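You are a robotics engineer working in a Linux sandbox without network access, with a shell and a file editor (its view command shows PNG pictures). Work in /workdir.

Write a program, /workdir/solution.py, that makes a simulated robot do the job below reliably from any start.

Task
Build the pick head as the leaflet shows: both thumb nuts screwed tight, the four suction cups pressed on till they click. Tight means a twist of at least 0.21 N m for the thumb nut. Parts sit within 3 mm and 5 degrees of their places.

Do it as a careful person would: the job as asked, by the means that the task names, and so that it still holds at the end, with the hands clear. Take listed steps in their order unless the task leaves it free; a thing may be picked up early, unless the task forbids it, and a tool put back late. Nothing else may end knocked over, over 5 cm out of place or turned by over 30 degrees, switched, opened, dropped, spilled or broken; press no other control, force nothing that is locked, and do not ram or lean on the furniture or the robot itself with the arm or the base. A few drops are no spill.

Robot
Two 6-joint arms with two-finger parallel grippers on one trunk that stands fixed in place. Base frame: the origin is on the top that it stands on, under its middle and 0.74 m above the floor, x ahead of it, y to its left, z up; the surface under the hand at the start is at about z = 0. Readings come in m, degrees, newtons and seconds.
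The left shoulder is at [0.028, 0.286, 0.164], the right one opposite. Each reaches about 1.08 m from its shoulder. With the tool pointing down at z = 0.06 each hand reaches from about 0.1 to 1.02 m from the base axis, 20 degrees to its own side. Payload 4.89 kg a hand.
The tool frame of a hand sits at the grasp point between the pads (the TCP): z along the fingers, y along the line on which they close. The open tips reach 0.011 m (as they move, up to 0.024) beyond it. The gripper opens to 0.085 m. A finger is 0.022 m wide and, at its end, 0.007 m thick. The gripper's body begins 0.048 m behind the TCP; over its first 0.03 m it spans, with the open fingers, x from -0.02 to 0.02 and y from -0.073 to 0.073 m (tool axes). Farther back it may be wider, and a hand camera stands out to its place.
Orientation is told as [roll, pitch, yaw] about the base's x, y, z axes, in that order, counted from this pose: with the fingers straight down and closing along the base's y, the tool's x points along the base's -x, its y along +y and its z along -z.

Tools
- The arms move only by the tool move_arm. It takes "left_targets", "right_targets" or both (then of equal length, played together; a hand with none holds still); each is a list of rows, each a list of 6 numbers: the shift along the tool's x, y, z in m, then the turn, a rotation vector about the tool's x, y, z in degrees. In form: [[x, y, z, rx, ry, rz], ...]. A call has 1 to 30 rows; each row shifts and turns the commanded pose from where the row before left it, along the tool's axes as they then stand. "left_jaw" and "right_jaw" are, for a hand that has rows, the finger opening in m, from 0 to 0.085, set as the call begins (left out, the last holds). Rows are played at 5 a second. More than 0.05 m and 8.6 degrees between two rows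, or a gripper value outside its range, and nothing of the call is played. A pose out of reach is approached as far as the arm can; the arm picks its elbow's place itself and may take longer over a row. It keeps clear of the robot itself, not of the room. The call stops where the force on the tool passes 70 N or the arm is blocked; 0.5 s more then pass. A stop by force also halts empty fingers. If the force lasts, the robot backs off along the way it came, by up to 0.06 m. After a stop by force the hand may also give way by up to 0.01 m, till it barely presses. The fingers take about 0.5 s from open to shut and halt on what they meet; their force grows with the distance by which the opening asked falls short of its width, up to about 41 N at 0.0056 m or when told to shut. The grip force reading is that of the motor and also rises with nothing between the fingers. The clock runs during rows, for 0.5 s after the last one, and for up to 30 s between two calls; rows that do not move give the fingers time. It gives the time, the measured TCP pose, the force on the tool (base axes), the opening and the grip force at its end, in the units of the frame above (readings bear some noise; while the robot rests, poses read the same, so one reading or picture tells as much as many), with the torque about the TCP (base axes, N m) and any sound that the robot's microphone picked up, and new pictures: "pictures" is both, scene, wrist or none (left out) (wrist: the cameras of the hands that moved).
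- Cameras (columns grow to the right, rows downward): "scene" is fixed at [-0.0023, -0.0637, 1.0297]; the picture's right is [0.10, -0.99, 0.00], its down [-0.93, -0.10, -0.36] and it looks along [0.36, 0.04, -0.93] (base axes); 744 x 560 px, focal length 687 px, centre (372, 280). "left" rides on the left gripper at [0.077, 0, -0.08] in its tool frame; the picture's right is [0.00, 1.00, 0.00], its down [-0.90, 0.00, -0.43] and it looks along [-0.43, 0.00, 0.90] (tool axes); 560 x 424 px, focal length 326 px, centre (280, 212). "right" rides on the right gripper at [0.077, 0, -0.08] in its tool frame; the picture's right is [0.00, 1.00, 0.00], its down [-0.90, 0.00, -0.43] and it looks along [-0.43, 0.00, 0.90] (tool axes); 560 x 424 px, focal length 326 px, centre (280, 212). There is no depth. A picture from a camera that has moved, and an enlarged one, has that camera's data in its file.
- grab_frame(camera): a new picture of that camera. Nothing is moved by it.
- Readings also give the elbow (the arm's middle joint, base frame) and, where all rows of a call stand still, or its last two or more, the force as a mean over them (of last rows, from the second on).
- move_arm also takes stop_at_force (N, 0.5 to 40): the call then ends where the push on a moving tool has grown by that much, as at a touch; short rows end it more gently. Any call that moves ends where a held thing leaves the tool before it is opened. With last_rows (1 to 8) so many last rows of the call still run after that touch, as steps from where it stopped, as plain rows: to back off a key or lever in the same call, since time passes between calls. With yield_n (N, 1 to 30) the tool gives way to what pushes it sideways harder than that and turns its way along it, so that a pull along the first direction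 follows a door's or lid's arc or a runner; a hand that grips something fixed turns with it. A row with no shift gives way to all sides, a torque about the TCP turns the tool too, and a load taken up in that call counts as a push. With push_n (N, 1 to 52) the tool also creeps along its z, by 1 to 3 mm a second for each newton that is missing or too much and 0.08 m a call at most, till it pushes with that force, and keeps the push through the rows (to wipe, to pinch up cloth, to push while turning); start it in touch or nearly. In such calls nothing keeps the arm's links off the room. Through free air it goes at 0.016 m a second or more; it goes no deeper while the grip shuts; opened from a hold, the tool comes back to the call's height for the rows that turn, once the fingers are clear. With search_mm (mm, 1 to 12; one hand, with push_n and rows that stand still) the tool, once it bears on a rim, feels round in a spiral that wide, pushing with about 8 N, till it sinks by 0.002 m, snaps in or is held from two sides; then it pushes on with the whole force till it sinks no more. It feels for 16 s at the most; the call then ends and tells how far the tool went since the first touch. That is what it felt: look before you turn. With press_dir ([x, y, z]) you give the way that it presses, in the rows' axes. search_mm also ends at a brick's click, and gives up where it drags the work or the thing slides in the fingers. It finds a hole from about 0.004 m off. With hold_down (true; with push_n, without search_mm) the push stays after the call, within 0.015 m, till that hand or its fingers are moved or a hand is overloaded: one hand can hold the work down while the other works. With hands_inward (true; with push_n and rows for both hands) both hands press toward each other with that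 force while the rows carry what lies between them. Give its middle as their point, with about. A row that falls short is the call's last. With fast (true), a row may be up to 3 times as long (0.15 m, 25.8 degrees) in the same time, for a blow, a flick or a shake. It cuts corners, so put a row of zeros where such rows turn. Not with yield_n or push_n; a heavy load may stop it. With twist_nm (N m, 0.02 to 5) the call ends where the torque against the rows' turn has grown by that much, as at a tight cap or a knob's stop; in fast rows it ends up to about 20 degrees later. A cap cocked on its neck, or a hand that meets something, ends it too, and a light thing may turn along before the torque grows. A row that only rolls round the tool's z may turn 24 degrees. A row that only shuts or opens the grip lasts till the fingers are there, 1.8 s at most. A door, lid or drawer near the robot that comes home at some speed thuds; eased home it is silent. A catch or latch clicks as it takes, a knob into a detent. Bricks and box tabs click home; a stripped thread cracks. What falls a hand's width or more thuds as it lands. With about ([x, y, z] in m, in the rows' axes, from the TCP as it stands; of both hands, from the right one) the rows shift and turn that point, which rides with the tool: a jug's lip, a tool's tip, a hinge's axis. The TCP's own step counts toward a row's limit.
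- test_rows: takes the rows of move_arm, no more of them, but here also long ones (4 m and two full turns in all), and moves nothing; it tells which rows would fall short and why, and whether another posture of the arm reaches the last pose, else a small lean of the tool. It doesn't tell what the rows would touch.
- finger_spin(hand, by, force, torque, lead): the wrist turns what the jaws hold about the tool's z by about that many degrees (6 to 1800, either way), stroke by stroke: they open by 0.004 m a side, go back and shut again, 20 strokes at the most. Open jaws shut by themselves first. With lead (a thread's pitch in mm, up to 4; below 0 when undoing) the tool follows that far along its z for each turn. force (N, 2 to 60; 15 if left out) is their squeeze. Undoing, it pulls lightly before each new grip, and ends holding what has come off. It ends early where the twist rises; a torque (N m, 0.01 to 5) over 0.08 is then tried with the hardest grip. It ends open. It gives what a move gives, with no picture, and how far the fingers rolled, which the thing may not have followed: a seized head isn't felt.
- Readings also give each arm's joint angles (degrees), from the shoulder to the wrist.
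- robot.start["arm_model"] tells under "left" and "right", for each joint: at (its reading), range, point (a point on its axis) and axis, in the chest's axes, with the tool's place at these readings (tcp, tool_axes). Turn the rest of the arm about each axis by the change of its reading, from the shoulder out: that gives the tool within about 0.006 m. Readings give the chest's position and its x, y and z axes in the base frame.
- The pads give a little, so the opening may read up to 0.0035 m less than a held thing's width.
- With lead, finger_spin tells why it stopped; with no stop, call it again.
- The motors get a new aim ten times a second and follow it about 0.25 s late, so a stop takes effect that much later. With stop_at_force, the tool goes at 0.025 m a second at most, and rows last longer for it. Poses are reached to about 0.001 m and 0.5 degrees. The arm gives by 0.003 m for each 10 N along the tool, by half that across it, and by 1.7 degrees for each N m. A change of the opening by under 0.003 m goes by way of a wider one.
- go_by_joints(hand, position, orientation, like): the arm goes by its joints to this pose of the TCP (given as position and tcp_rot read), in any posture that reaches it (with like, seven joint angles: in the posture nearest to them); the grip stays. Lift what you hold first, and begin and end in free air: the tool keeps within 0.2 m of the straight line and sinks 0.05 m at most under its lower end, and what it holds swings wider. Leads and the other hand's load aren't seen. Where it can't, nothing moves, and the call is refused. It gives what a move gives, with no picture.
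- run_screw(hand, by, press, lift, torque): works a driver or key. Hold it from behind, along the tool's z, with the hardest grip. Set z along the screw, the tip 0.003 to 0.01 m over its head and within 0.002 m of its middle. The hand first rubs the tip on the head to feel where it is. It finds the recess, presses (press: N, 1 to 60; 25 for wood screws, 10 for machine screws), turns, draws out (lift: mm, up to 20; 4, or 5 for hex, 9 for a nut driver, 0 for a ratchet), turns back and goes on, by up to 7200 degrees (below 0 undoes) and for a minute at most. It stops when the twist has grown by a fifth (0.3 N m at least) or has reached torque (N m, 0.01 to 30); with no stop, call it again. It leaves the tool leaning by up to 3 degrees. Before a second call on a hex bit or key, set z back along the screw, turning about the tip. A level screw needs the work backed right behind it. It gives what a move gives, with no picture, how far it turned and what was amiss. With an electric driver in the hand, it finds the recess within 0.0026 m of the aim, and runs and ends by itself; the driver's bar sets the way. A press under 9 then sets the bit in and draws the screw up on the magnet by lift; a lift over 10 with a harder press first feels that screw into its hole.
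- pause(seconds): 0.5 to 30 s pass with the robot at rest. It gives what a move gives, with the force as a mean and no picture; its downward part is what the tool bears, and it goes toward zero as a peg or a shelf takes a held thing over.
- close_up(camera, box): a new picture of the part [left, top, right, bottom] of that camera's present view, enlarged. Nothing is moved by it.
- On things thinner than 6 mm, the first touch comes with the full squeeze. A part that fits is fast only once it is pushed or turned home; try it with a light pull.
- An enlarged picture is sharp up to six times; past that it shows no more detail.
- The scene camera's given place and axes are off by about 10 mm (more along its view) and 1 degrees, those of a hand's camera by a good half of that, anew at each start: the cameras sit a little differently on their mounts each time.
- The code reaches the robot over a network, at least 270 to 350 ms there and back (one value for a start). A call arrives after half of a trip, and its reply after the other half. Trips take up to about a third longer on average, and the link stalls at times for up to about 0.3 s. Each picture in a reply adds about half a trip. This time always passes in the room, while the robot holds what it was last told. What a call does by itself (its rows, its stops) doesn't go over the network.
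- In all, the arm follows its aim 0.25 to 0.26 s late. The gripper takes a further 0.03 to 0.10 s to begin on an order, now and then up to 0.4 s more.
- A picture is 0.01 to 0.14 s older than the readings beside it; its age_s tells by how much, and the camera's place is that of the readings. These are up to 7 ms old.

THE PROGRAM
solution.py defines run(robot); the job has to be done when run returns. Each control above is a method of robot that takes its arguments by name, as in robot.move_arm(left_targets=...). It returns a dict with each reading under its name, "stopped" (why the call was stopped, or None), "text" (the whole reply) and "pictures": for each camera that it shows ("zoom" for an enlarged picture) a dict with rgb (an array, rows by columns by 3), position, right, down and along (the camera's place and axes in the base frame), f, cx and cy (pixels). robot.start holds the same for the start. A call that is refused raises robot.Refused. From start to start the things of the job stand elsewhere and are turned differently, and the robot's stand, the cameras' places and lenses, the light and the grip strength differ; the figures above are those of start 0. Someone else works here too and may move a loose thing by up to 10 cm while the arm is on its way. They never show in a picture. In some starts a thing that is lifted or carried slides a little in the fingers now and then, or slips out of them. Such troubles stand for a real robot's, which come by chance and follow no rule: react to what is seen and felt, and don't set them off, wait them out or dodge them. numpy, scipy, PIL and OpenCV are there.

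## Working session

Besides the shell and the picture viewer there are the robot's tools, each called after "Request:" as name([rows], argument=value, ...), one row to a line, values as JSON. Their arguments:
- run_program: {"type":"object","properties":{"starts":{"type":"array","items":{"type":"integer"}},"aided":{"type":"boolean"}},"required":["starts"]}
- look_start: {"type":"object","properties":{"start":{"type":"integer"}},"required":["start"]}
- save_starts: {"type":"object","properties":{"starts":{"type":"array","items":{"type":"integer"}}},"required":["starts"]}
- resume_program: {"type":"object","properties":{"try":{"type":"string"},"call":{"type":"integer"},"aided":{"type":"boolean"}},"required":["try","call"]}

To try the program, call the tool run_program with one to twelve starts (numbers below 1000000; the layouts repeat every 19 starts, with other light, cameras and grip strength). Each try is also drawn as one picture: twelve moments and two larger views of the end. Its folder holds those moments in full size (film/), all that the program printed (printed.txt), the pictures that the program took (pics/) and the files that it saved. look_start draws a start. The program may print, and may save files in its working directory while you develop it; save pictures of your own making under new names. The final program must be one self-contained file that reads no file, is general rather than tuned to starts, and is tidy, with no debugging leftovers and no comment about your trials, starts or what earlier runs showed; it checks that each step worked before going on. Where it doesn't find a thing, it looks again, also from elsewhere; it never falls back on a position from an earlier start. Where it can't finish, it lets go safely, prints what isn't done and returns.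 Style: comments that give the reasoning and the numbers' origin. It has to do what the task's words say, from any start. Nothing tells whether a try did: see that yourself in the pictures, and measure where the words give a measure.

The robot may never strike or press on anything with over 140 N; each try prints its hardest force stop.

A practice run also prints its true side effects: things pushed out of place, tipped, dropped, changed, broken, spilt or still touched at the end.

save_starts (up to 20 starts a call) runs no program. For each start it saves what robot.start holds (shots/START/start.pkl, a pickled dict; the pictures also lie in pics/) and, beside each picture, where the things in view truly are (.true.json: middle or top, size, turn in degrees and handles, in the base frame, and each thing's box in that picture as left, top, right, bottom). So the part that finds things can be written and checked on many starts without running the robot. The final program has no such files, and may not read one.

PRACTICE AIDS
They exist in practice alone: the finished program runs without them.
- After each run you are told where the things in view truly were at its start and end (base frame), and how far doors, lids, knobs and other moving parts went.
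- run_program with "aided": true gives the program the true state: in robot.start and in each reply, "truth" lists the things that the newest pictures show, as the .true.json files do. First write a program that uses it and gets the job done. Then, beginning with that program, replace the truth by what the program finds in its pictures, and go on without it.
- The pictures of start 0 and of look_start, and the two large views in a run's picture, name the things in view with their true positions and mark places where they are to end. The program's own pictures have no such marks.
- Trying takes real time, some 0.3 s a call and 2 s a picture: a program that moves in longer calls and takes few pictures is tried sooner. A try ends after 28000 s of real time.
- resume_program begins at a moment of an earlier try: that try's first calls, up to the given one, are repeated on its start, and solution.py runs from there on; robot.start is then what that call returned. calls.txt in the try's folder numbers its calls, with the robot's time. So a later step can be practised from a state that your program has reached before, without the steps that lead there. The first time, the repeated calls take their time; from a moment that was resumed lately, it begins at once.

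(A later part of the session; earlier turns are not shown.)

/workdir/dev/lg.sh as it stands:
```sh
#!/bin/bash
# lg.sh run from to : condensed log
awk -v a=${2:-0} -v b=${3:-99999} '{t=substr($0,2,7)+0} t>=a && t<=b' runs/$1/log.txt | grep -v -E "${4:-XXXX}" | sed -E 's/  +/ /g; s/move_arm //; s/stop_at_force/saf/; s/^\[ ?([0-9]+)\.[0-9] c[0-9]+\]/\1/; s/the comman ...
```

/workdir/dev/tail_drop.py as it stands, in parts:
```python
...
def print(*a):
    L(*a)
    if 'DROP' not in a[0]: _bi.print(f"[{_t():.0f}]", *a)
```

```bash
cd /workdir && cat src/80_plan.py; cat dev/tail_log.py
```

```text
# ------------------------------------------------------------- choosing grips
# Flaws and efforts are weighed against each other as seconds of detour that it is worth to avoid them.

HOVER = 0.065  # the hand looks and travels this far above a grip: clear of a standing stem
MOST_LEAN, LEAN_FLAW = 62, 0.15  # degrees from the vertical, and the flaw for each
CLEAR = 0.0012  # the least gap at the fingers: the errors of seeing and of moving together
MARGINS = ((0.0, 12), (0.0015, 4), (0.004, 0))  # room to spare round the fingers, and its flaw


@dataclass
class Grip:
    """A way to hold a part between the pads."""
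    pose: np.ndarray  # the tool's, in the part's frame
    width: float
    flaw: float


@dataclass
class Stance:
    """A tool pose that a hand can come down to from above."""
    hand: Hand
    pose: np.ndarray
    jaw: float
    flaw: float
    cost: float  # the flaw and the effort
    grip: Grip = None

    @property
    def hover(self):
        return shifted(self.pose, HOVER * UP)


def grips_round(point, width, turns):
    """Tool poses round a point of a part, and their flaws: the tips reach past it, and the pads may be aside."""
    depth, aside = grid((10, 7, 5, 3, 2, 1, 0, -1, -2), (0, -2, 2, -4, 4, -6.5, 6.5, -9, 9)).T
    offsets = np.c_[aside * MM, 0 * aside, tip_reach(width) - depth * MM]
    poses = [frame(axes, point - axes @ offset) for axes in np.array(turns) @ FINGERS_DOWN for offset in offsets]
    return np.array(poses), np.tile(abs(aside) + (10 - depth) / 2, len(turns))


def on_pads(poses, width, points, margin):
    x, _, z = np.moveaxis(carry(np.linalg.inv(poses), points), -1, 0)
    return (abs(x) < PAD_HALF_WIDTH + margin) & (z < tip_reach(width) + margin)


@functools.cache
def grips(shape):
    found = []
    for rank, (bottom, top, width) in enumerate(np.array(STEP_OF[shape].bands) * MM):
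        band = np.linspace(bottom, top, 25)[:, None] * UP
        poses, flaws = grips_round(band.mean(0), width, [turn(Y, tilt) for tilt in range(-165, 181, 15)])
        share = on_pads(poses, width, band, -MM).mean(1)
        # Where the part is wider than the band, as at the stem's collar, the pads must keep off it.
        wider = [(x * math.sqrt(radius ** 2 - width ** 2 / 4), 0, z) for *_, radius, low, high in shape.solids
                 if radius > width / 2 + MM for z in (low, high) for x in span(1, 0.25)]
        good = (share * (top - bottom) > 0.003) & ~on_pads(poses, width, np.reshape(wider, (-1, 3)), 0.0015).any(1)
        found += [Grip(poses[i], width, flaws[i] + 15 * (1 - share[i]) + 10 * rank) for i in np.flatnonzero(good)]
    if shape is not PLATE:  # what has rolled against something can still be taken by its ends, if a little askew
        turns = [turn(X, side + nod) @ turn(UP, yaw) for side, nod, yaw in grid((-90, 90), span(10, 10), span(10, 10))]
        poses, flaws = grips_round(shape.height / 2 * UP, shape.height, turns)
        flaws += 10 + 20 * np.hypot(*poses[:, :2, 1].T)
        good = on_pads(poses, shape.height, [0 * UP, shape.height * UP], -0.5 * MM).all(1)
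        found += [Grip(poses[i], shape.height, flaws[i]) for i in np.flatnonzero(good)]
    return found


def spun(shape, poses):
    """All poses in which the part looks as it does in these. For a lying one, some have a level y axis."""
    spins = np.array([frame(turn(UP, yaw)) for yaw in range(0, 360, 180 if shape is PLATE else 15)])
    level = []
    for pose in poses:
        x, y, _ = axis = pose[:3, 2]
        if shape is not PLATE and angle(axis, UP) > 3:
            pose = frame(turn(UP, math.degrees(math.atan2(y, x))) @ turn(Y, angle(axis, UP)), pose[:3, 3])
        level.append(pose @ spins)
    return np.vstack(level)


def lean_flaw(heights, tip):
    """From the third rows of tool poses; infinite if the tool leans too far or digs a pad's corner into the bench."""
    x, _, z, tcp = np.moveaxis(heights, -1, 0)
    lean = np.degrees(np.arccos(np.clip(-z, -1, 1)))
    return np.where((lean < MOST_LEAN) & (tcp + tip * z - PAD_HALF_WIDTH * abs(x) > CLEAR), LEAN_FLAW * lean, np.inf)


def rate_fingers(bench, poses, width, but):
    """For each tool pose: its flaw (infinite if the gripper has no room there) and the opening to come with."""
    lean = lean_flaw(poses[:, 2], tip_reach(width))
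    flaw, jaw = np.full((2, len(poses)), np.inf)
    todo = np.flatnonzero(np.isfinite(lean))
    for margin, margin_flaw in MARGINS:
        # The margin widens each sphere but not downward. The second height is for what overhangs the tips.
        for height in (0, 0.015):
            if len(todo):
                spheres = carry_spheres(poses[todo], grip_spheres(width, jaw_for(width, margin)))
                todo = todo[bench.gap(spheres + [0, 0, height + margin, margin], but) > CLEAR]
        flaw[todo], jaw[todo] = margin_flaw, jaw_for(width, margin)
    return flaw + lean, jaw


def rate_arm(hand, poses, width, flaw):
    """Adds the arm's flaws in coming down to these tool poses; also returns its postures above them."""
    q, able = hand.linkage.inverse(np.array([poses, shifted(poses, HOVER * UP)]))
    flaw = np.where(able.all(0), flaw + hand.wariness(q[0]), np.inf)
    todo = np.flatnonzero(np.isfinite(flaw))
    if len(todo):
        own_gap, hover_gap = hand.gaps(q[1, todo], WIDE_OPEN)
        low_gap, arm_gap = hand.gaps(q[0, todo], jaw_for(width, 0.004), gripper=False)
        own_gap = np.minimum(own_gap, low_gap)
        flaw[todo] += np.where((own_gap > 0.005) & (hover_gap > 0) & (arm_gap > 0.008), crowding(own_gap), np.inf)
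    return flaw, q[1]


def pick_stances(hands, part, targets):
    """Yields stances for picking the part up with a grip that also serves to put it at one of the targets.

    The most promising grips come first, and it ends when the rest can't be much better.
    """
    bench, options = hands[0].bench, grips(part.shape)
    sources, goals = spun(part.shape, [part.pose]), spun(part.shape, targets)
    poses, tips = np.array([grip.pose for grip in options]), np.array([tip_reach(grip.width) for grip in options])
    bounds = [grip.flaw for grip in options] + sum(
        lean_flaw(np.unique(ends[:, 2].round(4), axis=0) @ poses, tips[:, None]).min(1) for ends in (sources, goals))
    least = np.inf
    while bounds.min() + 3 < least:
        grip = options[bounds.argmin()]
        # Grips of the same tilt are much alike: for the fingers within 2.4 mm, for the arm within 10 mm.
        apart = abs(poses - grip.pose).max((1, 2))
        bounds[apart < 0.0024] = np.inf
        at_source, jaw = rate_fingers(bench, sources @ grip.pose, grip.width, part)
        if grip.flaw + at_source.min() >= least:
            continue
        picks = [(hand, *rate_arm(hand, sources @ grip.pose, grip.width, at_source)) for hand in hands]
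        picks = [pick for pick in picks if np.isfinite(pick[1].min())]
        if not picks:
            bounds[apart < 0.01] = np.inf
            continue
        at_goal, _ = rate_fingers(bench, goals @ grip.pose, grip.width, part)
        for hand, pick_flaw, pick_q in picks:
            place_flaw, place_q = rate_arm(hand, goals @ grip.pose, grip.width, at_goal)
            flaw = grip.flaw + pick_flaw[:, None] + place_flaw
            cost = flaw + hand.effort(pick_q)[:, None] + travel_time(pick_q[:, None], place_q)
            i, j = np.unravel_index(cost.argmin(), cost.shape)
            if np.isfinite(cost[i, j]):
                least = min(least, flaw[i, j])
                yield Stance(hand, sources[i] @ grip.pose, jaw[i], flaw[i, j], cost[i, j], grip)


def plan_pick(hands, part, targets):
    return min(itertools.islice(pick_stances(hands, part, targets), 40), key=lambda stance: stance.cost, default=None)


def plan_place(hand, targets):
    """The best stance for putting the held part at one of the targets; or None."""
    poses = spun(hand.load.shape, targets) @ np.linalg.inv(hand.load.pose)
    # The grip may have come out 2 mm deeper than planned; that is harmless, as the hand stops at a touch.
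    flaw, jaw = rate_fingers(hand.bench, shifted(poses, 0.002 * UP), hand.width, None)
    flaw, q = rate_arm(hand, poses, hand.width, flaw)
    cost = flaw + hand.effort(q)
    i = cost.argmin()
    return Stance(hand, poses[i], jaw[i], flaw[i], cost[i]) if np.isfinite(cost[i]) else None


def resting_places(hands, shape, near):
    """Yields sets of poses in which to set a part down in the open for a better grip.

    Each comes with the flaws to be expected on the way on from there, in rising order.
    """
    bench, lie = hands[0].bench, STEP_OF[shape].lie
    if shape is PLATE:
        yield from ((15, [shifted(rest.pose, REST.height * UP)]) for rest in bench.fixtures if rest.shape is REST)
        return
    # A leaning hand needs a wide berth, also from the robot's own mast and shoulders.
    spots = grid(np.arange(0.2, 0.52, 0.02), span(0.4, 0.02), [0.0])
    room = bench.room(spots) - shape.radius
    cost = np.linalg.norm(spots - near, axis=1) + abs(spots[:, 1]) - 10 * np.minimum(room, 0.05)
    chosen = []
    for i in np.argsort(cost):
        if room[i] > 0.015 and len(chosen) < 9 and all(math.dist(spots[i], other) > 0.07 for other in chosen):
            chosen.append(spots[i])
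    if not chosen:
        return
    if shape is not STEM:  # its foot is too small to stand it on
        yield 15, [frame(place=spot) for spot in chosen]
    # Let go 2 mm early, a lying part leaves more room for the pads' corners. To stand it up,
    # a hand will have to come from its top end at about 45 degrees, with the camera above or below.
    lying = np.array([resting(shape, spot + 0.002 * UP, yaw, lie).pose for spot in chosen for yaw in range(0, 360, 30)])
    leaning = frame(turn(Y, 45 - lie) @ FINGERS_DOWN, shape.height / 2 * UP)
    tools = np.vstack([lying @ leaning @ frame(turn(UP, roll), -0.03 * UP) for roll in (0, 180)])
    flaw, _ = rate_fingers(bench, tools, 2 * shape.girth, None)
    flaw = np.reshape([rate_arm(hand, tools, 2 * shape.girth, flaw)[0] for hand in hands], (-1, len(lying))).min(0)
    for onward, handy in ((50, flaw < 12), (70, flaw < 30), (120, flaw >= 30)):
        if handy.any():
            yield onward, list(lying[handy])
    if shape is not STEM:
        yield 120, [resting(shape, spot, 0, 180).pose for spot in chosen]


# ---- dev only
import pickle as _pk, time as _tm, traceback as _tb, builtins as _bi
_log = open('log.txt', 'w', buffering=1); _ev = open('events.pkl', 'wb'); _S = {'n': 0, 'job': None, 'calls': 0}
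def _t(): return _S['job'].hands[0].readings['time_s'] if _S['job'] else 0
def L(*a): _bi.print(f"[{_t():6.1f} c{_S['calls']}]", *a, file=_log)
def print(*a): L(*a); _bi.print(f"[{_t():.0f}]", *a)
def _pp(t): return f"{t.shape.name.split()[-1]} {(t.middle*1000).round(1)} t{angle(t.axis,UP):.1f}"
def _ev_save(tag, views, thing, others, start=None):
    _S['n'] += 1
    _pk.dump(dict(n=_S['n'], tag=tag, t=_t(), views=[(v.hand.name, v.hand.mount, v.hand.bench_tint, v.tool, cv2.imencode('.png', v.rgb)[1], v.focal, v.centre, v.robot.astype(np.float32)) for v in views],
                  thing=(thing.shape.name, thing.pose), start=start, others=[(o.shape.name, o.pose) for o in others]), _ev); _ev.flush()
    return _S['n']
def _who(k=3): return '/'.join(f.name for f in _tb.extract_stack(limit=k + 1)[:-2] if f.name != 'g')
_confirm = confirm
def confirm(thing, views, others):
    p = thing.pose; ok = _confirm(thing, views, others); d = difference(thing.pose, p); tag = _who()
    sv = Thing(BODY, thing.pose) if thing.shape.name == 'body' else thing
    L(f"  #{_ev_save(tag, views, sv, others, p)} {tag} {_pp(thing)} d{(d[:2]*1000).round(1)} {np.degrees(d[5]):.1f} L{likeness(thing, views, others):.2f}", '' if ok else 'NO')
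    return ok
_recheck = Lookout.recheck
def _rck(self, part, view):
    a = part.axis; ok = _recheck(self, part, view)
    if angle(a, part.axis) > 8: L(f"  recheck changed {_pp(part)}")
    return ok
Lookout.recheck = _rck
_measure = Hand.measure_load
def _ms(self, view):
    p = self.held; _S['zooms'] = []; _measure(self, view); r = self.held; z = [replace(_S['zooms'][-1], robot=np.empty((0, 4)))]
    half, tip = self.width / 2 + 0.0063, tip_reach(self.width); fg = [Thing(FINGER, self.pose @ frame(place=(0, y, tip))) for y in (-half, half)]
    L(f"  #{_ev_save('load', z, r, [], p.pose)} load {_pp(r)} d{((r.middle - p.middle)*1000).round(1)} {angle(r.axis, p.axis):.1f} L{likeness(r, z, fg):.2f}")
Hand.measure_load = _ms
_zoom = Hand.zoom
def _zm(self, *a): v = _zoom(self, *a); _S['zooms'] = [v]; return v
Hand.zoom = _zm
_sight = Job.sight_on_body
def _sg(self, part):
    r = _sight(self, part); k = self.bench.things(); s = r or part
    L(f"  #{_ev_save('seat', _S['zooms'], s, k, part.pose)} seat {_pp(s)} L{likeness(s, _S['zooms'], k):.2f}", '' if r else 'NO'); return r
Job.sight_on_body = _sg
_identify = Lookout.identify
def _idf(self, zooms, place, shapes, likely):
    like, r = _identify(self, zooms, place, shapes, likely)
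    L(f"  #{_ev_save('search', zooms, r, self.bench.things(), place)} search {_pp(r)} L{like:.2f}"); return like, r
Lookout.identify = _idf
_upright = Finder.upright
def _upr(self, floors):
    like, r = _upright(self, floors)
    if like > .45: L(f"  spot {_pp(r)} L{like:.2f}")
    return like, r
Finder.upright = _upr
np.set_printoptions(suppress=True)
def _wrap(cls, name):
    f = getattr(cls, name)
    def g(self, *a, **k):
        def s(x):
            if isinstance(x, Thing): return _pp(x)
            if isinstance(x, Stance): return f"{x.hand.name} {(x.pose[:3,3]*1000).round()} lean{angle(-x.pose[:3,2],UP):.0f} jaw{x.jaw*1000:.0f} f{x.flaw:.0f}" + (f" w{x.grip.width*1000:.0f} gf{x.grip.flaw:.0f}" if x.grip else "")
            if isinstance(x, np.ndarray) and x.shape == (3,): return str((x*1000).round())
            return ''
        L(name, *filter(None, map(s, a))); return f(self, *a, **k)
    setattr(cls, name, g)
for _n in ('pick', 'insert', 'set_down', 'tighten', 'recover', 'finish'): _wrap(Job, _n)
for _n in ('examine', 'review', 'search_all', 'survey', 'spot_parts', 'refind_body'): _wrap(Lookout, _n)
_record = Bench.record
def _rec(self, part):
    T = [t for t in _S.get('truth', ()) if t['name'] == part.shape.name]
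    if T and (angle(part.axis, UP) > 3 or _t() > 200):
        t = min(T, key=lambda t: math.dist(t['centre'], part.middle)); L(f"  record {_pp(part)} err {((part.middle - t['centre']) * 1000).round(1)} true tilt {t['tilt']}")
    _record(self, part)
Bench.record = _rec
_recover = Job.recover
def _rcv(self):
    B = self.bench; _pk.dump(dict(h=B.ground.height.astype('f'), things=[[(t.shape.name, t.pose) for t in ts] for ts in ([B.body], B.fixtures, B.loose, B.fitted)], readings={k: v for k, v in self.hands[0].readings.items() if k not in ('pictures', 'truth')}), open(f'state{int(_t())}.pkl', 'wb'))
    _recover(self)
Job.recover = _rcv
class _R:
    def __init__(s, r): s.r = r; s.Refused = r.Refused; s.start = r.start
    def __getattr__(s, k):
        f = getattr(s.r, k)
        def g(**a):
            rep = f(**a); _S['calls'] += 1
            if rep.get('truth'): _S['truth'] = rep['truth']
            if k in ('move_arm', 'finger_spin', 'pause'):
                h = a.get('hand') or ('left' if 'left_targets' in a else 'right')
                keep = [x[:160] for x in rep['text'].split('\n') if not x.startswith(('left_', 'right_', 'chest', 'time_s', 'truth', 'head pan', 'left joints', 'right joints'))]
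                o = {q: v for q, v in a.items() if 'targets' not in q and q not in ('press_dir', 'hand')}
                if keep or set(o) - {h + '_jaw'} or o.get(h + '_jaw') == 0:
                    L(f"    {k} {h[0]} {o} at {(np.array(rep[h+'_position'])*1000).round(1)} {rep[h+'_tcp_rot']} op{rep[h+'_opening']*1000:.1f} F{rep[h+'_wrist_force']} T{rep[h+'_wrist_torque'][2]}", *keep)
            return rep
        return g
_init = Job.__init__
def _i(self, robot): _init(self, robot); _S['job'] = self
Job.__init__ = _i
_run = run
def run(robot):
    t0 = _tm.time()
    try: _run(_R(robot))
    except Exception: print(_tb.format_exc()[-900:])
    J = _S['job']; print('fitted', len(J.bench.fitted), 'real', round(_tm.time() - t0), 'cpu', round(_tm.process_time()), 'calls', _S['calls'])
```

```bash
cd /workdir && awk 'length>120 {print FILENAME":"FNR": "length}' src/*.py; cat > dev/unused.py <<'E'
import ast,re,sys,glob
src=''.join(open(f).read() for f in sorted(glob.glob('/workdir/src/*.py')))
tree=ast.parse(src)
names=set()
for n in ast.walk(tree):
    if isinstance(n,(ast.FunctionDef,ast.ClassDef)): names.add(n.name)
    if isinstance(n,ast.Name) and isinstance(n.ctx,ast.Store): names.add(n.id)
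    if isinstance(n,ast.Attribute) and isinstance(n.ctx,ast.Store): names.add(n.attr)
    if isinstance(n,ast.alias): names.add(n.asname or n.name)
    if isinstance(n,ast.arg): names.add(n.arg)
loads={n.id for n in ast.walk(tree) if isinstance(n,ast.Name) and isinstance(n.ctx,ast.Load)}|{n.attr for n in ast.walk(tree) if isinstance(n,ast.Attribute) and isinstance(n.ctx,ast.Load)}
print('never read:',sorted(names-loads))
for f in ast.walk(tree):
    if isinstance(f,ast.FunctionDef):
        st={n.id for n in ast.walk(f) if isinstance(n,ast.Name) and isinstance(n.ctx,ast.Store)}|{a.arg for a in f.args.args}
        ld={n.id for n in ast.walk(f) if isinstance(n,ast.Name) and isinstance(n.ctx,ast.Load)}
        u=st-ld-{'_','self'}
        if u: print(f.name,u)
E
python3 dev/unused.py
```

```text
src/90_job.py:97: 124
never read: ['_', 'flipped', 'run']
edges {'eye'}
```

Request:
run_program(starts=[25,46,31,32,33,34], aided=false)

```text
start 25: the program ran to its end; ended at 999 s after 363 calls; force stops 0; side effects: none; picture: runs/025_start25/film.png
truly, at the start (base frame, m): guide bush middle [0.314, 0.316, 0.014], turned 129.0 degrees; nozzle stem middle [0.46, 0.222, 0.029], turned 36.0 degrees; guide bush middle [0.159, 0.122, 0.014], turned -63.0 degrees; nozzle stem middle [0.412, 0.137, 0.029], turned -153.0 degrees; guide bush middle [0.258, 0.296, 0.014], turned -83.0 degrees; nozzle stem middle [0.138, 0.064, 0.029], turned -18.0 degrees; guide bush middle [0.142, -0.092, 0.014], turned 138.0 degrees; nozzle stem middle [0.237, 0.102, 0.029], turned 78.0 degrees; keeper plate middle [0.397, -0.046, 0.018], turned -94.0 degrees; suction cup middle [0.209, -0.418, 0.009], turned -6.0 degrees; suction cup middle [0.23, -0.314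, 0.019], turned 177.0 degrees; suction cup middle [0.39, -0.228, 0.009], turned 58.0 degrees; suction cup middle [0.257, -0.281, 0.019], turned 102.0 degrees; thumb nut middle [0.414, -0.408, 0.007], turned 134.0 degrees; thumb nut middle [0.096, -0.24, 0.007], turned -95.0 degrees; leaflet middle [0.547, -0.069, 0.133], turned -91.0 degrees
truly, at the end (base frame, m): nozzle stem middle [0.227, -0.1, 0.049], turned -85.0 degrees; nozzle stem middle [0.227, -0.063, 0.049], turned 125.0 degrees; nozzle stem middle [0.227, 0.008, 0.049], turned -26.0 degrees; nozzle stem middle [0.227, -0.027, 0.049], turned 58.0 degrees; keeper plate middle [0.227, -0.045, 0.053], turned -90.0 degrees; suction cup middle [0.227, 0.008, 0.081], turned 22.0 degrees; suction cup middle [0.227, -0.027, 0.081], turned 177.0 degrees; suction cup middle [0.227, -0.1, 0.081], turned 28.0 degrees; suction cup middle [0.227, -0.063, 0.081], turned 149.0 degrees; thumb nut middle [0.227, 0.054, 0.064], turned -36.0 degrees; thumb nut middle [0.226, -0.146, 0.064], turned -77.0 degrees
[367] setback: the keeper plate has left the fingers
[474] setback: the thumb nut has left the fingers
[999] the pick head is built
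[999] fitted 15 real 1315 cpu 93 calls 363

start 46: the program ran to its end; ended at 938 s after 325 calls; force stops 0; side effects: none; picture: runs/025_start46/film.png
truly, at the start (base frame, m): guide bush middle [0.251, 0.396, 0.014], turned -94.0 degrees; nozzle stem middle [0.438, 0.399, 0.029], turned -41.0 degrees; guide bush middle [0.177, 0.241, 0.014], turned -73.0 degrees; nozzle stem middle [0.436, 0.291, 0.029], turned 28.0 degrees; guide bush middle [0.43, 0.233, 0.014], turned -45.0 degrees; nozzle stem middle [0.196, 0.006, 0.029], turned 174.0 degrees; guide bush middle [0.207, -0.14, 0.014], turned 30.0 degrees; nozzle stem middle [0.422, 0.106, 0.029], turned -60.0 degrees; keeper plate middle [0.424, -0.041, 0.018], turned -79.0 degrees; suction cup middle [0.175, -0.335, 0.009], turned 131.0 degrees; suction cup middle [0.256, -0.164, 0.019], turned -111.0 degrees; suction cup middle [0.142, -0.128, 0.009], turned 91.0 degrees; suction cup middle [0.391, -0.379, 0.009], turned -25.0 degrees; thumb nut middle [0.155, -0.241, 0.007], turned -139.0 degrees; thumb nut middle [0.449, -0.191, 0.007], turned 176.0 degrees; leaflet middle [0.612, 0.077, 0.133], turned -95.0 degrees
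truly, at the end (base frame, m): nozzle stem middle [0.279, -0.049, 0.049], turned -2.0 degrees; guide bush middle [0.278, 0.059, 0.032], turned -115.0 degrees; nozzle stem middle [0.278, 0.023, 0.049], turned -104.0 degrees; guide bush middle [0.278, 0.023, 0.032], turned -82.0 degrees; nozzle stem middle [0.278, -0.013, 0.049], turned 167.0 degrees; guide bush middle [0.279, -0.049, 0.032], turned 52.0 degrees; nozzle stem middle [0.278, 0.059, 0.049], turned -59.0 degrees; keeper plate middle [0.278, 0.005, 0.053], turned -90.0 degrees; suction cup middle [0.278, 0.059, 0.081], turned 124.0 degrees; suction cup middle [0.279, -0.049, 0.081], turned -104.0 degrees; suction cup middle [0.278, -0.013, 0.081], turned 142.0 degrees; suction cup middle [0.278, 0.023, 0.081], turned 72.0 degrees; thumb nut middle [0.278, 0.105, 0.064], turned -119.0 degrees; thumb nut middle [0.278, -0.095, 0.064], turned 107.0 degrees
[938] the pick head is built
[938] fitted 15 real 1248 cpu 74 calls 325

start 31: the program ran to its end; ended at 1171 s after 418 calls; force stops 0; side effects: none; picture: runs/025_start31/film.png
truly, at the start (base frame, m): guide bush middle [0.366, 0.177, 0.014], turned 103.0 degrees; nozzle stem middle [0.514, 0.199, 0.029], turned -14.0 degrees; guide bush middle [0.372, 0.242, 0.014], turned -171.0 degrees; nozzle stem middle [0.237, 0.332, 0.029], turned 121.0 degrees; guide bush middle [0.37, 0.289, 0.014], turned -64.0 degrees; nozzle stem middle [0.183, -0.026, 0.029], turned 149.0 degrees; guide bush middle [0.193, -0.149, 0.014], turned -89.0 degrees; nozzle stem middle [0.146, 0.244, 0.029], turned 43.0 degrees; keeper plate middle [0.423, 0.012, 0.018], turned -96.0 degrees; suction cup middle [0.356, 0.063, 0.009], turned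 -96.0 degrees; suction cup middle [0.134, -0.024, 0.009], turned 1.0 degrees; suction cup middle [0.38, -0.433, 0.009], turned -90.0 degrees; thumb nut middle [0.435, -0.346, 0.007], turned 61.0 degrees; leaflet middle [0.595, -0.137, 0.133], turned -83.0 degrees; plate rest middle [0.423, 0.012, 0.007], turned -96.0 degrees; peg board middle [0.295, -0.29, 0.008], turned -90.0 degrees
truly, at the end (base frame, m): nozzle stem middle [0.278, 0.01, 0.049], turned 28.0 degrees; nozzle stem middle [0.279, -0.027, 0.049], turned 145.0 degrees; nozzle stem middle [0.279, -0.062, 0.049], turned 144.0 degrees; nozzle stem middle [0.279, -0.098, 0.049], turned -2.0 degrees; keeper plate middle [0.279, -0.045, 0.053], turned -89.0 degrees; suction cup middle [0.278, 0.01, 0.081], turned -89.0 degrees; suction cup middle [0.279, -0.027, 0.081], turned -36.0 degrees; suction cup middle [0.279, -0.098, 0.081], turned -34.0 degrees; suction cup middle [0.279, -0.062, 0.081], turned -66.0 degrees; thumb nut middle [0.279, -0.144, 0.064], turned 179.0 degrees; thumb nut middle [0.278, 0.056, 0.064], turned -81.0 degrees
[256] setback: the fingers didn't get the guide bush
[564] setback: the thumb nut has left the fingers
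[1171] the pick head is built
[1171] fitted 15 real 1450 cpu 118 calls 418

start 32: the program ran to its end; ended at 981 s after 358 calls; force stops 0; side effects: none; picture: runs/025_start32/film.png
truly, at the start (base frame, m): guide bush middle [0.187, 0.189, 0.014], turned 105.0 degrees; nozzle stem middle [0.426, 0.177, 0.029], turned -45.0 degrees; guide bush middle [0.446, 0.128, 0.014], turned 53.0 degrees; nozzle stem middle [0.483, 0.221, 0.029], turned -3.0 degrees; guide bush middle [0.17, -0.028, 0.014], turned -124.0 degrees; nozzle stem middle [0.376, 0.186, 0.029], turned 37.0 degrees; guide bush middle [0.371, 0.325, 0.014], turned -57.0 degrees; keeper plate middle [0.42, -0.017, 0.018], turned -89.0 degrees; suction cup middle [0.442, -0.179, 0.009], turned -116.0 degrees; suction cup middle [0.165, 0.011, 0.009], turned -88.0 degrees; suction cup middle [0.355, 0.022, 0.009], turned 33.0 degrees; suction cup middle [0.163, -0.111, 0.009], turned -6.0 degrees; thumb nut middle [0.32, -0.379, 0.007], turned -176.0 degrees; thumb nut middle [0.171, -0.286, 0.007], turned 170.0 degrees; leaflet middle [0.611, -0.072, 0.133], turned -88.0 degrees; red plug-in card middle [0.39, 0.478, 0.028], turned 0.0 degrees
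truly, at the end (base frame, m): nozzle stem middle [0.277, 0.023, 0.049], turned -45.0 degrees; nozzle stem middle [0.278, -0.049, 0.049], turned -69.0 degrees; nozzle stem middle [0.277, -0.013, 0.049], turned 83.0 degrees; keeper plate middle [0.277, 0.006, 0.053], turned -90.0 degrees; suction cup middle [0.277, -0.013, 0.081], turned -79.0 degrees; suction cup middle [0.278, 0.059, 0.081], turned -91.0 degrees; suction cup middle [0.277, 0.023, 0.081], turned 19.0 degrees; suction cup middle [0.278, -0.049, 0.081], turned -17.0 degrees; thumb nut middle [0.278, 0.105, 0.064], turned -31.0 degrees; thumb nut middle [0.277, -0.095, 0.064], turned 141.0 degrees
[408] setback: a thumb nut isn't where it was
[981] the pick head is built
[981] fitted 15 real 1268 cpu 78 calls 358

start 33: the program ran to its end; ended at 931 s after 332 calls; force stops 0; side effects: none; picture: runs/025_start33/film.png
truly, at the start (base frame, m): guide bush middle [0.285, 0.361, 0.014], turned -14.0 degrees; nozzle stem middle [0.42, 0.306, 0.029], turned -2.0 degrees; guide bush middle [0.38, 0.319, 0.014], turned -4.0 degrees; nozzle stem middle [0.131, -0.021, 0.029], turned 65.0 degrees; guide bush middle [0.359, -0.061, 0.014], turned 8.0 degrees; nozzle stem middle [0.376, 0.147, 0.029], turned 91.0 degrees; guide bush middle [0.404, 0.224, 0.014], turned -117.0 degrees; keeper plate middle [0.41, -0.063, 0.018], turned -95.0 degrees; suction cup middle [0.198, -0.343, 0.009], turned -178.0 degrees; suction cup middle [0.172, 0.016, 0.009], turned 22.0 degrees; suction cup middle [0.443, -0.218, 0.009], turned -30.0 degrees; suction cup middle [0.201, -0.07, 0.009], turned 135.0 degrees; thumb nut middle [0.114, 0.066, 0.007], turned 171.0 degrees; thumb nut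 middle [0.431, -0.297, 0.007], turned -34.0 degrees; leaflet middle [0.582, 0.056, 0.133], turned -96.0 degrees; plate rest middle [0.41, -0.063, 0.007], turned -95.0 degrees
truly, at the end (base frame, m): guide bush middle [0.278, -0.013, 0.032], turned -154.0 degrees; nozzle stem middle [0.278, -0.013, 0.049], turned 66.0 degrees; guide bush middle [0.278, 0.023, 0.032], turned -60.0 degrees; nozzle stem middle [0.278, -0.05, 0.049], turned 57.0 degrees; guide bush middle [0.278, -0.05, 0.032], turned -18.0 degrees; nozzle stem middle [0.278, 0.059, 0.049], turned 53.0 degrees; guide bush middle [0.278, 0.059, 0.032], turned -93.0 degrees; nozzle stem middle [0.278, 0.023, 0.049], turned -11.0 degrees; keeper plate middle [0.279, 0.005, 0.053], turned -90.0 degrees; suction cup middle [0.278, 0.059, 0.081], turned -153.0 degrees; suction cup middle [0.278, 0.023, 0.081], turned 1.0 degrees; suction cup middle [0.278, -0.013, 0.081], turned -54.0 degrees; suction cup middle [0.278, -0.05, 0.081], turned 141.0 degrees; thumb nut middle [0.278, 0.105, 0.064], turned 140.0 degrees; thumb nut middle [0.278, -0.095, 0.064], turned -82.0 degrees
[931] the pick head is built
[931] fitted 15 real 1212 cpu 80 calls 332

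start 34: the program ran to its end; ended at 1062 s after 350 calls; force stops 0; side effects: none; picture: runs/025_start34/film.png
truly, at the start (base frame, m): guide bush middle [0.385, 0.149, 0.014], turned -99.0 degrees; nozzle stem middle [0.073, 0.162, 0.029], turned -10.0 degrees; guide bush middle [0.127, 0.206, 0.014], turned -145.0 degrees; nozzle stem middle [0.341, 0.148, 0.029], turned 65.0 degrees; guide bush middle [0.301, -0.031, 0.014], turned 10.0 degrees; guide bush middle [0.346, 0.279, 0.014], turned -159.0 degrees; nozzle stem middle [0.147, 0.012, 0.029], turned -80.0 degrees; keeper plate middle [0.35, 0.005, 0.018], turned -90.0 degrees; suction cup middle [0.315, -0.273, 0.009], turned -54.0 degrees; suction cup middle [0.349, -0.229, 0.009], turned -147.0 degrees; suction cup middle [0.411, -0.016, 0.009], turned 122.0 degrees; suction cup middle [0.179, -0.265, 0.019], turned -76.0 degrees; thumb nut middle [0.408, -0.119, 0.007], turned -73.0 degrees; thumb nut middle [0.2, -0.141, 0.017], turned -99.0 degrees; leaflet middle [0.554, -0.045, 0.133], turned -92.0 degrees; plate rest middle [0.35, 0.005, 0.007], turned -90.0 degrees
truly, at the end (base frame, m): nozzle stem middle [0.227, -0.013, 0.049], turned -80.0 degrees; nozzle stem middle [0.227, 0.024, 0.049], turned 89.0 degrees; nozzle stem middle [0.228, -0.049, 0.049], turned -153.0 degrees; nozzle stem middle [0.227, 0.06, 0.049], turned -92.0 degrees; keeper plate middle [0.228, 0.005, 0.053], turned -89.0 degrees; suction cup middle [0.227, 0.06, 0.081], turned -48.0 degrees; suction cup middle [0.228, -0.049, 0.081], turned 174.0 degrees; suction cup middle [0.227, -0.013, 0.081], turned 126.0 degrees; suction cup middle [0.227, 0.024, 0.081], turned -56.0 degrees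; thumb nut middle [0.226, 0.106, 0.064], turned -83.0 degrees; thumb nut middle [0.228, -0.094, 0.064], turned -93.0 degrees
[178] setback: a guide bush isn't where it was
[1062] the pick head is built
[1062] fitted 15 real 1413 cpu 78 calls 350
```

```bash
cd /workdir; grep -h finger_spin runs/025_start*/log.txt | grep stopped | sed -E 's/.*torque.: ([0-9.]+).*fingers rolled/\1/; s/stopped: the twist at the wrist rose to the//' | cut -c1-120 | tr '\n' ';'; echo; W=150 dev/lg.sh 025_start25 352 520 'finger_spin|track_body'; echo; W=150 dev/lg.sh 025_start31 548 680 'finger_spin|track_body'
```

```text
0.32: 32.0 strokes: 2  torque asked for;0.32: 31.0 strokes: 2  torque asked for;0.32: 41.0 strokes: 2  torque asked for;0.32: 41.0 strokes: 2  torque asked for;0.32: 184.0 strokes: 4  torque asked for;0.32: 31.0 strokes: 2  torque asked for;0.32: 40.0 strokes: 2  torque asked for;0.32: 184.0 strokes: 4  torque asked for;0.32: 267.0 strokes: 5  torque asked for;0.23: 1.0 strokes: 2  torque asked for;0.32: 184.0 strokes: 5  torque asked for;0.32: 208.0 strokes: 4  torque asked for;
355 #44 _rck/recheck plate [397.5 -45.3 18.6] t0.3 d[1. 1.1] 0.1 L0.97 
358 l {'saf': 6} at [396.9 -46.2 33.9] [0.2, -0.2, -94.6] op36.8 F[-0.4, -0.4, -0.2] T-0.01
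362 l {'left_jaw': 0.0} at [396.9 -46.2 34.1] [0.2, -0.3, -94.6] op30.3 F[0.6, 0.1, 0.1] T0.01
365 insert
367 setback: the keeper plate has left the fingers
367 recover
369 review [297. -45. 119.]
382 spot_parts
382 pick plate [305.1 -47.8 3.7] t0.5 left [305. -48. 26.] lean0 jaw37 f14 w30 gf10
389 #46 _rck/recheck plate [305. -47.7 3.7] t0.5 d[-0.1 0.1] 0.1 L0.98 
392 l {'saf': 6} at [305.1 -46.8 26.4] [0.5, 0.0, 89.7] op36.6 F[0.6, -0.2, -0.1] T0.01
396 l {'left_jaw': 0.0} at [304.5 -46.4 26.1] [0.5, 0.0, 89.7] op30.0 F[0.0, -1.1, 0.0] T-0.01
398 insert
400 #47 load plate [295.1 -44.8 116.5] t0.2 d[ 0. -0. 0.] 0.0 L0.93
405 l {'saf': 6} at [230.2 -43.5 75.6] [0.0, -0.1, 90.1] op30.0 F[-0.5, -0.4, -1.2] T-0.03
411 #50 seat plate [229.6 -44.9 52.1] t0.2 L0.86 
411 pick nut [ 95.6 -239.2 7. ] t0.0 left [ 98. -235. 28.] lean15 jaw40 f9 w28 gf4
421 #51 _rck/recheck nut [ 96.7 -239.6 7. ] t0.0 d[ 1.1 -0.4] -0.0 L0.87 
426 l {'saf': 6} at [ 98.2 -235.1 28.7] [0.0, -15.0, -112.6] op39.9 F[-0.8, -0.5, 0.5] T0.02
430 l {'left_jaw': 0.0} at [ 98.5 -235. 28.8] [0.1, -15.0, -112.6] op27.3 F[0.0, 0.0, 0.1] T-0.02
433 insert
435 #52 load nut [ 228.7 -145.4 135.1] t0.2 d[0. 0. 0.] 0.0 L0.74
439 l {'saf': 6} at [ 229. -139.7 92.9] [0.1, -14.9, -75.1] op27.3 F[0.9, -0.2, 0.3] T0.01 stopped in row 3 (left hand): the force on the tool changed
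445 #55 seat nut [ 230.4 -144.9 71.2] t0.4 L0.83 
445 pick nut [ 413.5 -407.7 7. ] t0.0 right [ 414. -408. 26.] lean0 jaw40 f2 w28 gf2
458 #56 _rck/recheck nut [ 413.3 -407.9 7. ] t0.0 d[-0.2 -0.2] -0.0 L0.86 
462 r {'saf': 6} at [ 414.2 -407.6 26.6] [-0.1, -0.1, -150.1] op40.1 F[-0.4, -0.4, -0.8] T0.0
466 r {'right_jaw': 0.0} at [ 414.1 -407.4 26.7] [-0.1, -0.1, -150.1] op27.4 F[0.2, 0.4, 0.4] T0.02
468 insert
468 r {} at [360.3 -77.9 157.1] [-0.1, -0.3, -5.4] op0.0 F[-0.3, 0.8, 0.6] T-0.01 heard: thud stopped in row 22 (right hand): the held thing left the 
474 setback: the thumb nut has left the fingers
474 recover
476 review [361. -78. 137.]
488 spot_parts
488 spot nut [ 399.5 -153. 7. ] t0.0 L0.94
488 pick nut [ 399.5 -153. 7. ] t0.0 right [ 397. -156. 26.] lean0 jaw35 f10 w28 gf6
494 #58 _rck/recheck nut [ 400.1 -153. 7. ] t0.0 d[ 0.7 -0. ] -0.0 L0.86 
497 r {'saf': 6} at [ 398.3 -156.2 26.5] [0.2, -0.1, 56.7] op34.8 F[-0.5, -0.2, -0.1] T0.02
501 r {'right_jaw': 0.0} at [ 398.3 -156.3 26.6] [0.2, -0.1, 56.7] op27.5 F[-0.2, 0.5, 0.4] T-0.01
504 insert
507 #59 load nut [230.4 55.1 136.5] t0.3 d[0. 0. 0.] 0.0 L0.49
511 r {'saf': 6} at [232.3 54.3 96.6] [-0.1, 0.1, 149.9] op27.3 F[-0.2, -0.7, 0.8] T0.02 stopped in row 3 (right hand): the force on the tool changed 
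512 r {'saf': 12} at [232.6 53.1 90.3] [0.1, -0.3, 150.4] op27.3 F[-0.1, 0.5, 1.5] T0.0
517 #62 seat nut [229.1 55.5 70.9] t0.2 L0.82 
517 tighten nut [-100. 0. 71.] t0.0

551 #57 _rck/recheck nut [ 434.5 -346.6 7. ] t0.0 d[ 0.1 -0.1] -0.0 L0.85 
554 l {'saf': 6} at [ 434.1 -346.8 26.6] [0.2, 0.2, -5.3] op39.4 F[-0.1, 0.2, -0.4] T0.02
558 l {'left_jaw': 0.0} at [ 434.1 -346.9 26.8] [0.1, 0.2, -5.3] op27.9 F[0.8, -0.6, 0.7] T-0.04
561 insert
561 l {} at [ 332.6 -220.2 152.3] [-0.2, -0.3, -43.2] op0.1 F[0.1, 0.0, 1.0] T-0.03 stopped in row 7 (left hand): the held thing left the tool; 
563 setback: the thumb nut has left the fingers
563 recover
566 review [ 333. -221. 133.]
578 spot_parts
578 spot nut [ 417.7 -382.3 7. ] t0.0 L0.72
578 pick nut [ 417.7 -382.3 7. ] t0.0 left [ 418. -382. 26.] lean0 jaw40 f2 w28 gf2
584 #59 _rck/recheck nut [ 421.3 -382.6 7. ] t0.0 d[ 3.6 -0.3] -40.3 L0.71 
584 recheck changed nut [ 420.3 -384.3 7. ] t180.0
584 pick nut [ 151.1 -334.5 7. ] t0.0 left [ 156. -327. 28.] lean30 jaw40 f23 w28 gf10
598 #60 _rck/recheck nut [ 151.2 -334. 7. ] t0.0 d[0.1 0.5] -0.0 L0.85 
598 #61 _rck/recheck cup [ 204.5 -356.5 8.9] t0.0 d[0. 0.2] -0.0 L0.66 
604 l {'saf': 6} at [ 155.8 -327.2 28.7] [-0.1, -29.9, -120.2] op39.9 F[0.3, 0.2, -0.4] T-0.01
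609 l {'left_jaw': 0.0} at [ 155.8 -327.1 28.5] [-0.1, -29.9, -120.2] op27.8 F[0.2, 0.2, 0.3] T-0.01
611 insert
614 #62 load nut [ 279.1 -145. 134.2] t0.3 d[ 0. 0. -0.] 0.0 L0.71
617 l {'saf': 6} at [ 282.8 -137.1 92.7] [-0.3, -30.2, -105.2] op27.6 F[-0.7, -1.4, -1.4] T0.0 stopped in row 3 (left hand): the force on the tool cha
623 #65 seat nut [ 280.7 -145. 70.8] t0.4 L0.80 
623 pick nut [ 420.3 -384.3 7. ] t180.0 left [ 422. -376. 28.] lean30 jaw40 f32 w28 gf18
629 #66 _rck/recheck nut [ 420.1 -384.2 7. ] t180.0 d[-0.2 0.1] 0.0 L0.90 
632 l {'saf': 6} at [ 423.3 -376.9 29.5] [0.1, -30.0, -107.7] op40.0 F[0.3, -0.6, 0.2] T0.0
636 l {'left_jaw': 0.0} at [ 423.2 -376.8 29.6] [0.1, -30.0, -107.7] op27.2 F[0.1, 0.4, 0.4] T-0.03
638 insert
638 set_down
645 #67 load nut [ 359.7 -100.4 79.9] t90.1 d[0. 0. 0.] 0.0 L0.19
645 l {'saf': 6} at [ 360.5 -122.3 24. ] [-0.3, 60.1, -90.4] op26.7 F[1.1, -0.8, 2.9] T0.01
653 examine [ 361. -100. 16.]
661 #68 search nut [360.9 -98.6 12.9] t90.6 L0.95
661 pick nut [360.9 -98.6 12.9] t90.6 left [361. -88. 28.] lean31 jaw40 f15 w28 gf2
668 #69 _rck/recheck nut [361.1 -98.8 12.9] t90.6 d[ 0.2 -0.2] -0.0 L0.66 
671 l {'saf': 6} at [361.1 -88.2 28.1] [-0.2, 30.7, 89.2] op40.3 F[0.3, -0.1, -0.4] T0.04
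675 l {'left_jaw': 0.0} at [361.1 -88.2 28.2] [-0.2, 30.7, 89.2] op26.8 F[0.6, 0.5, 0.4] T-0.01
678 insert
```

```bash
cd /workdir && cp -r src dev/src_v25 && cat dev/ed.py && grep -n "flipped" -r dev/*.py | cut -c1-100 | head
```

```text
def sub(f,a,b,n=1):
    f='/workdir/'+f; s=open(f).read(); assert s.count(a)>=1,(f,a); open(f,'w').write(s.replace(a,b) if n==0 else s.replace(a,b,n))
def between(f,a,b,new):
    f='/workdir/'+f; s=open(f).read(); i=s.index(a); j=s.index(b,i) if b else len(s); open(f,'w').write(s[:i]+new+s[j:])
```

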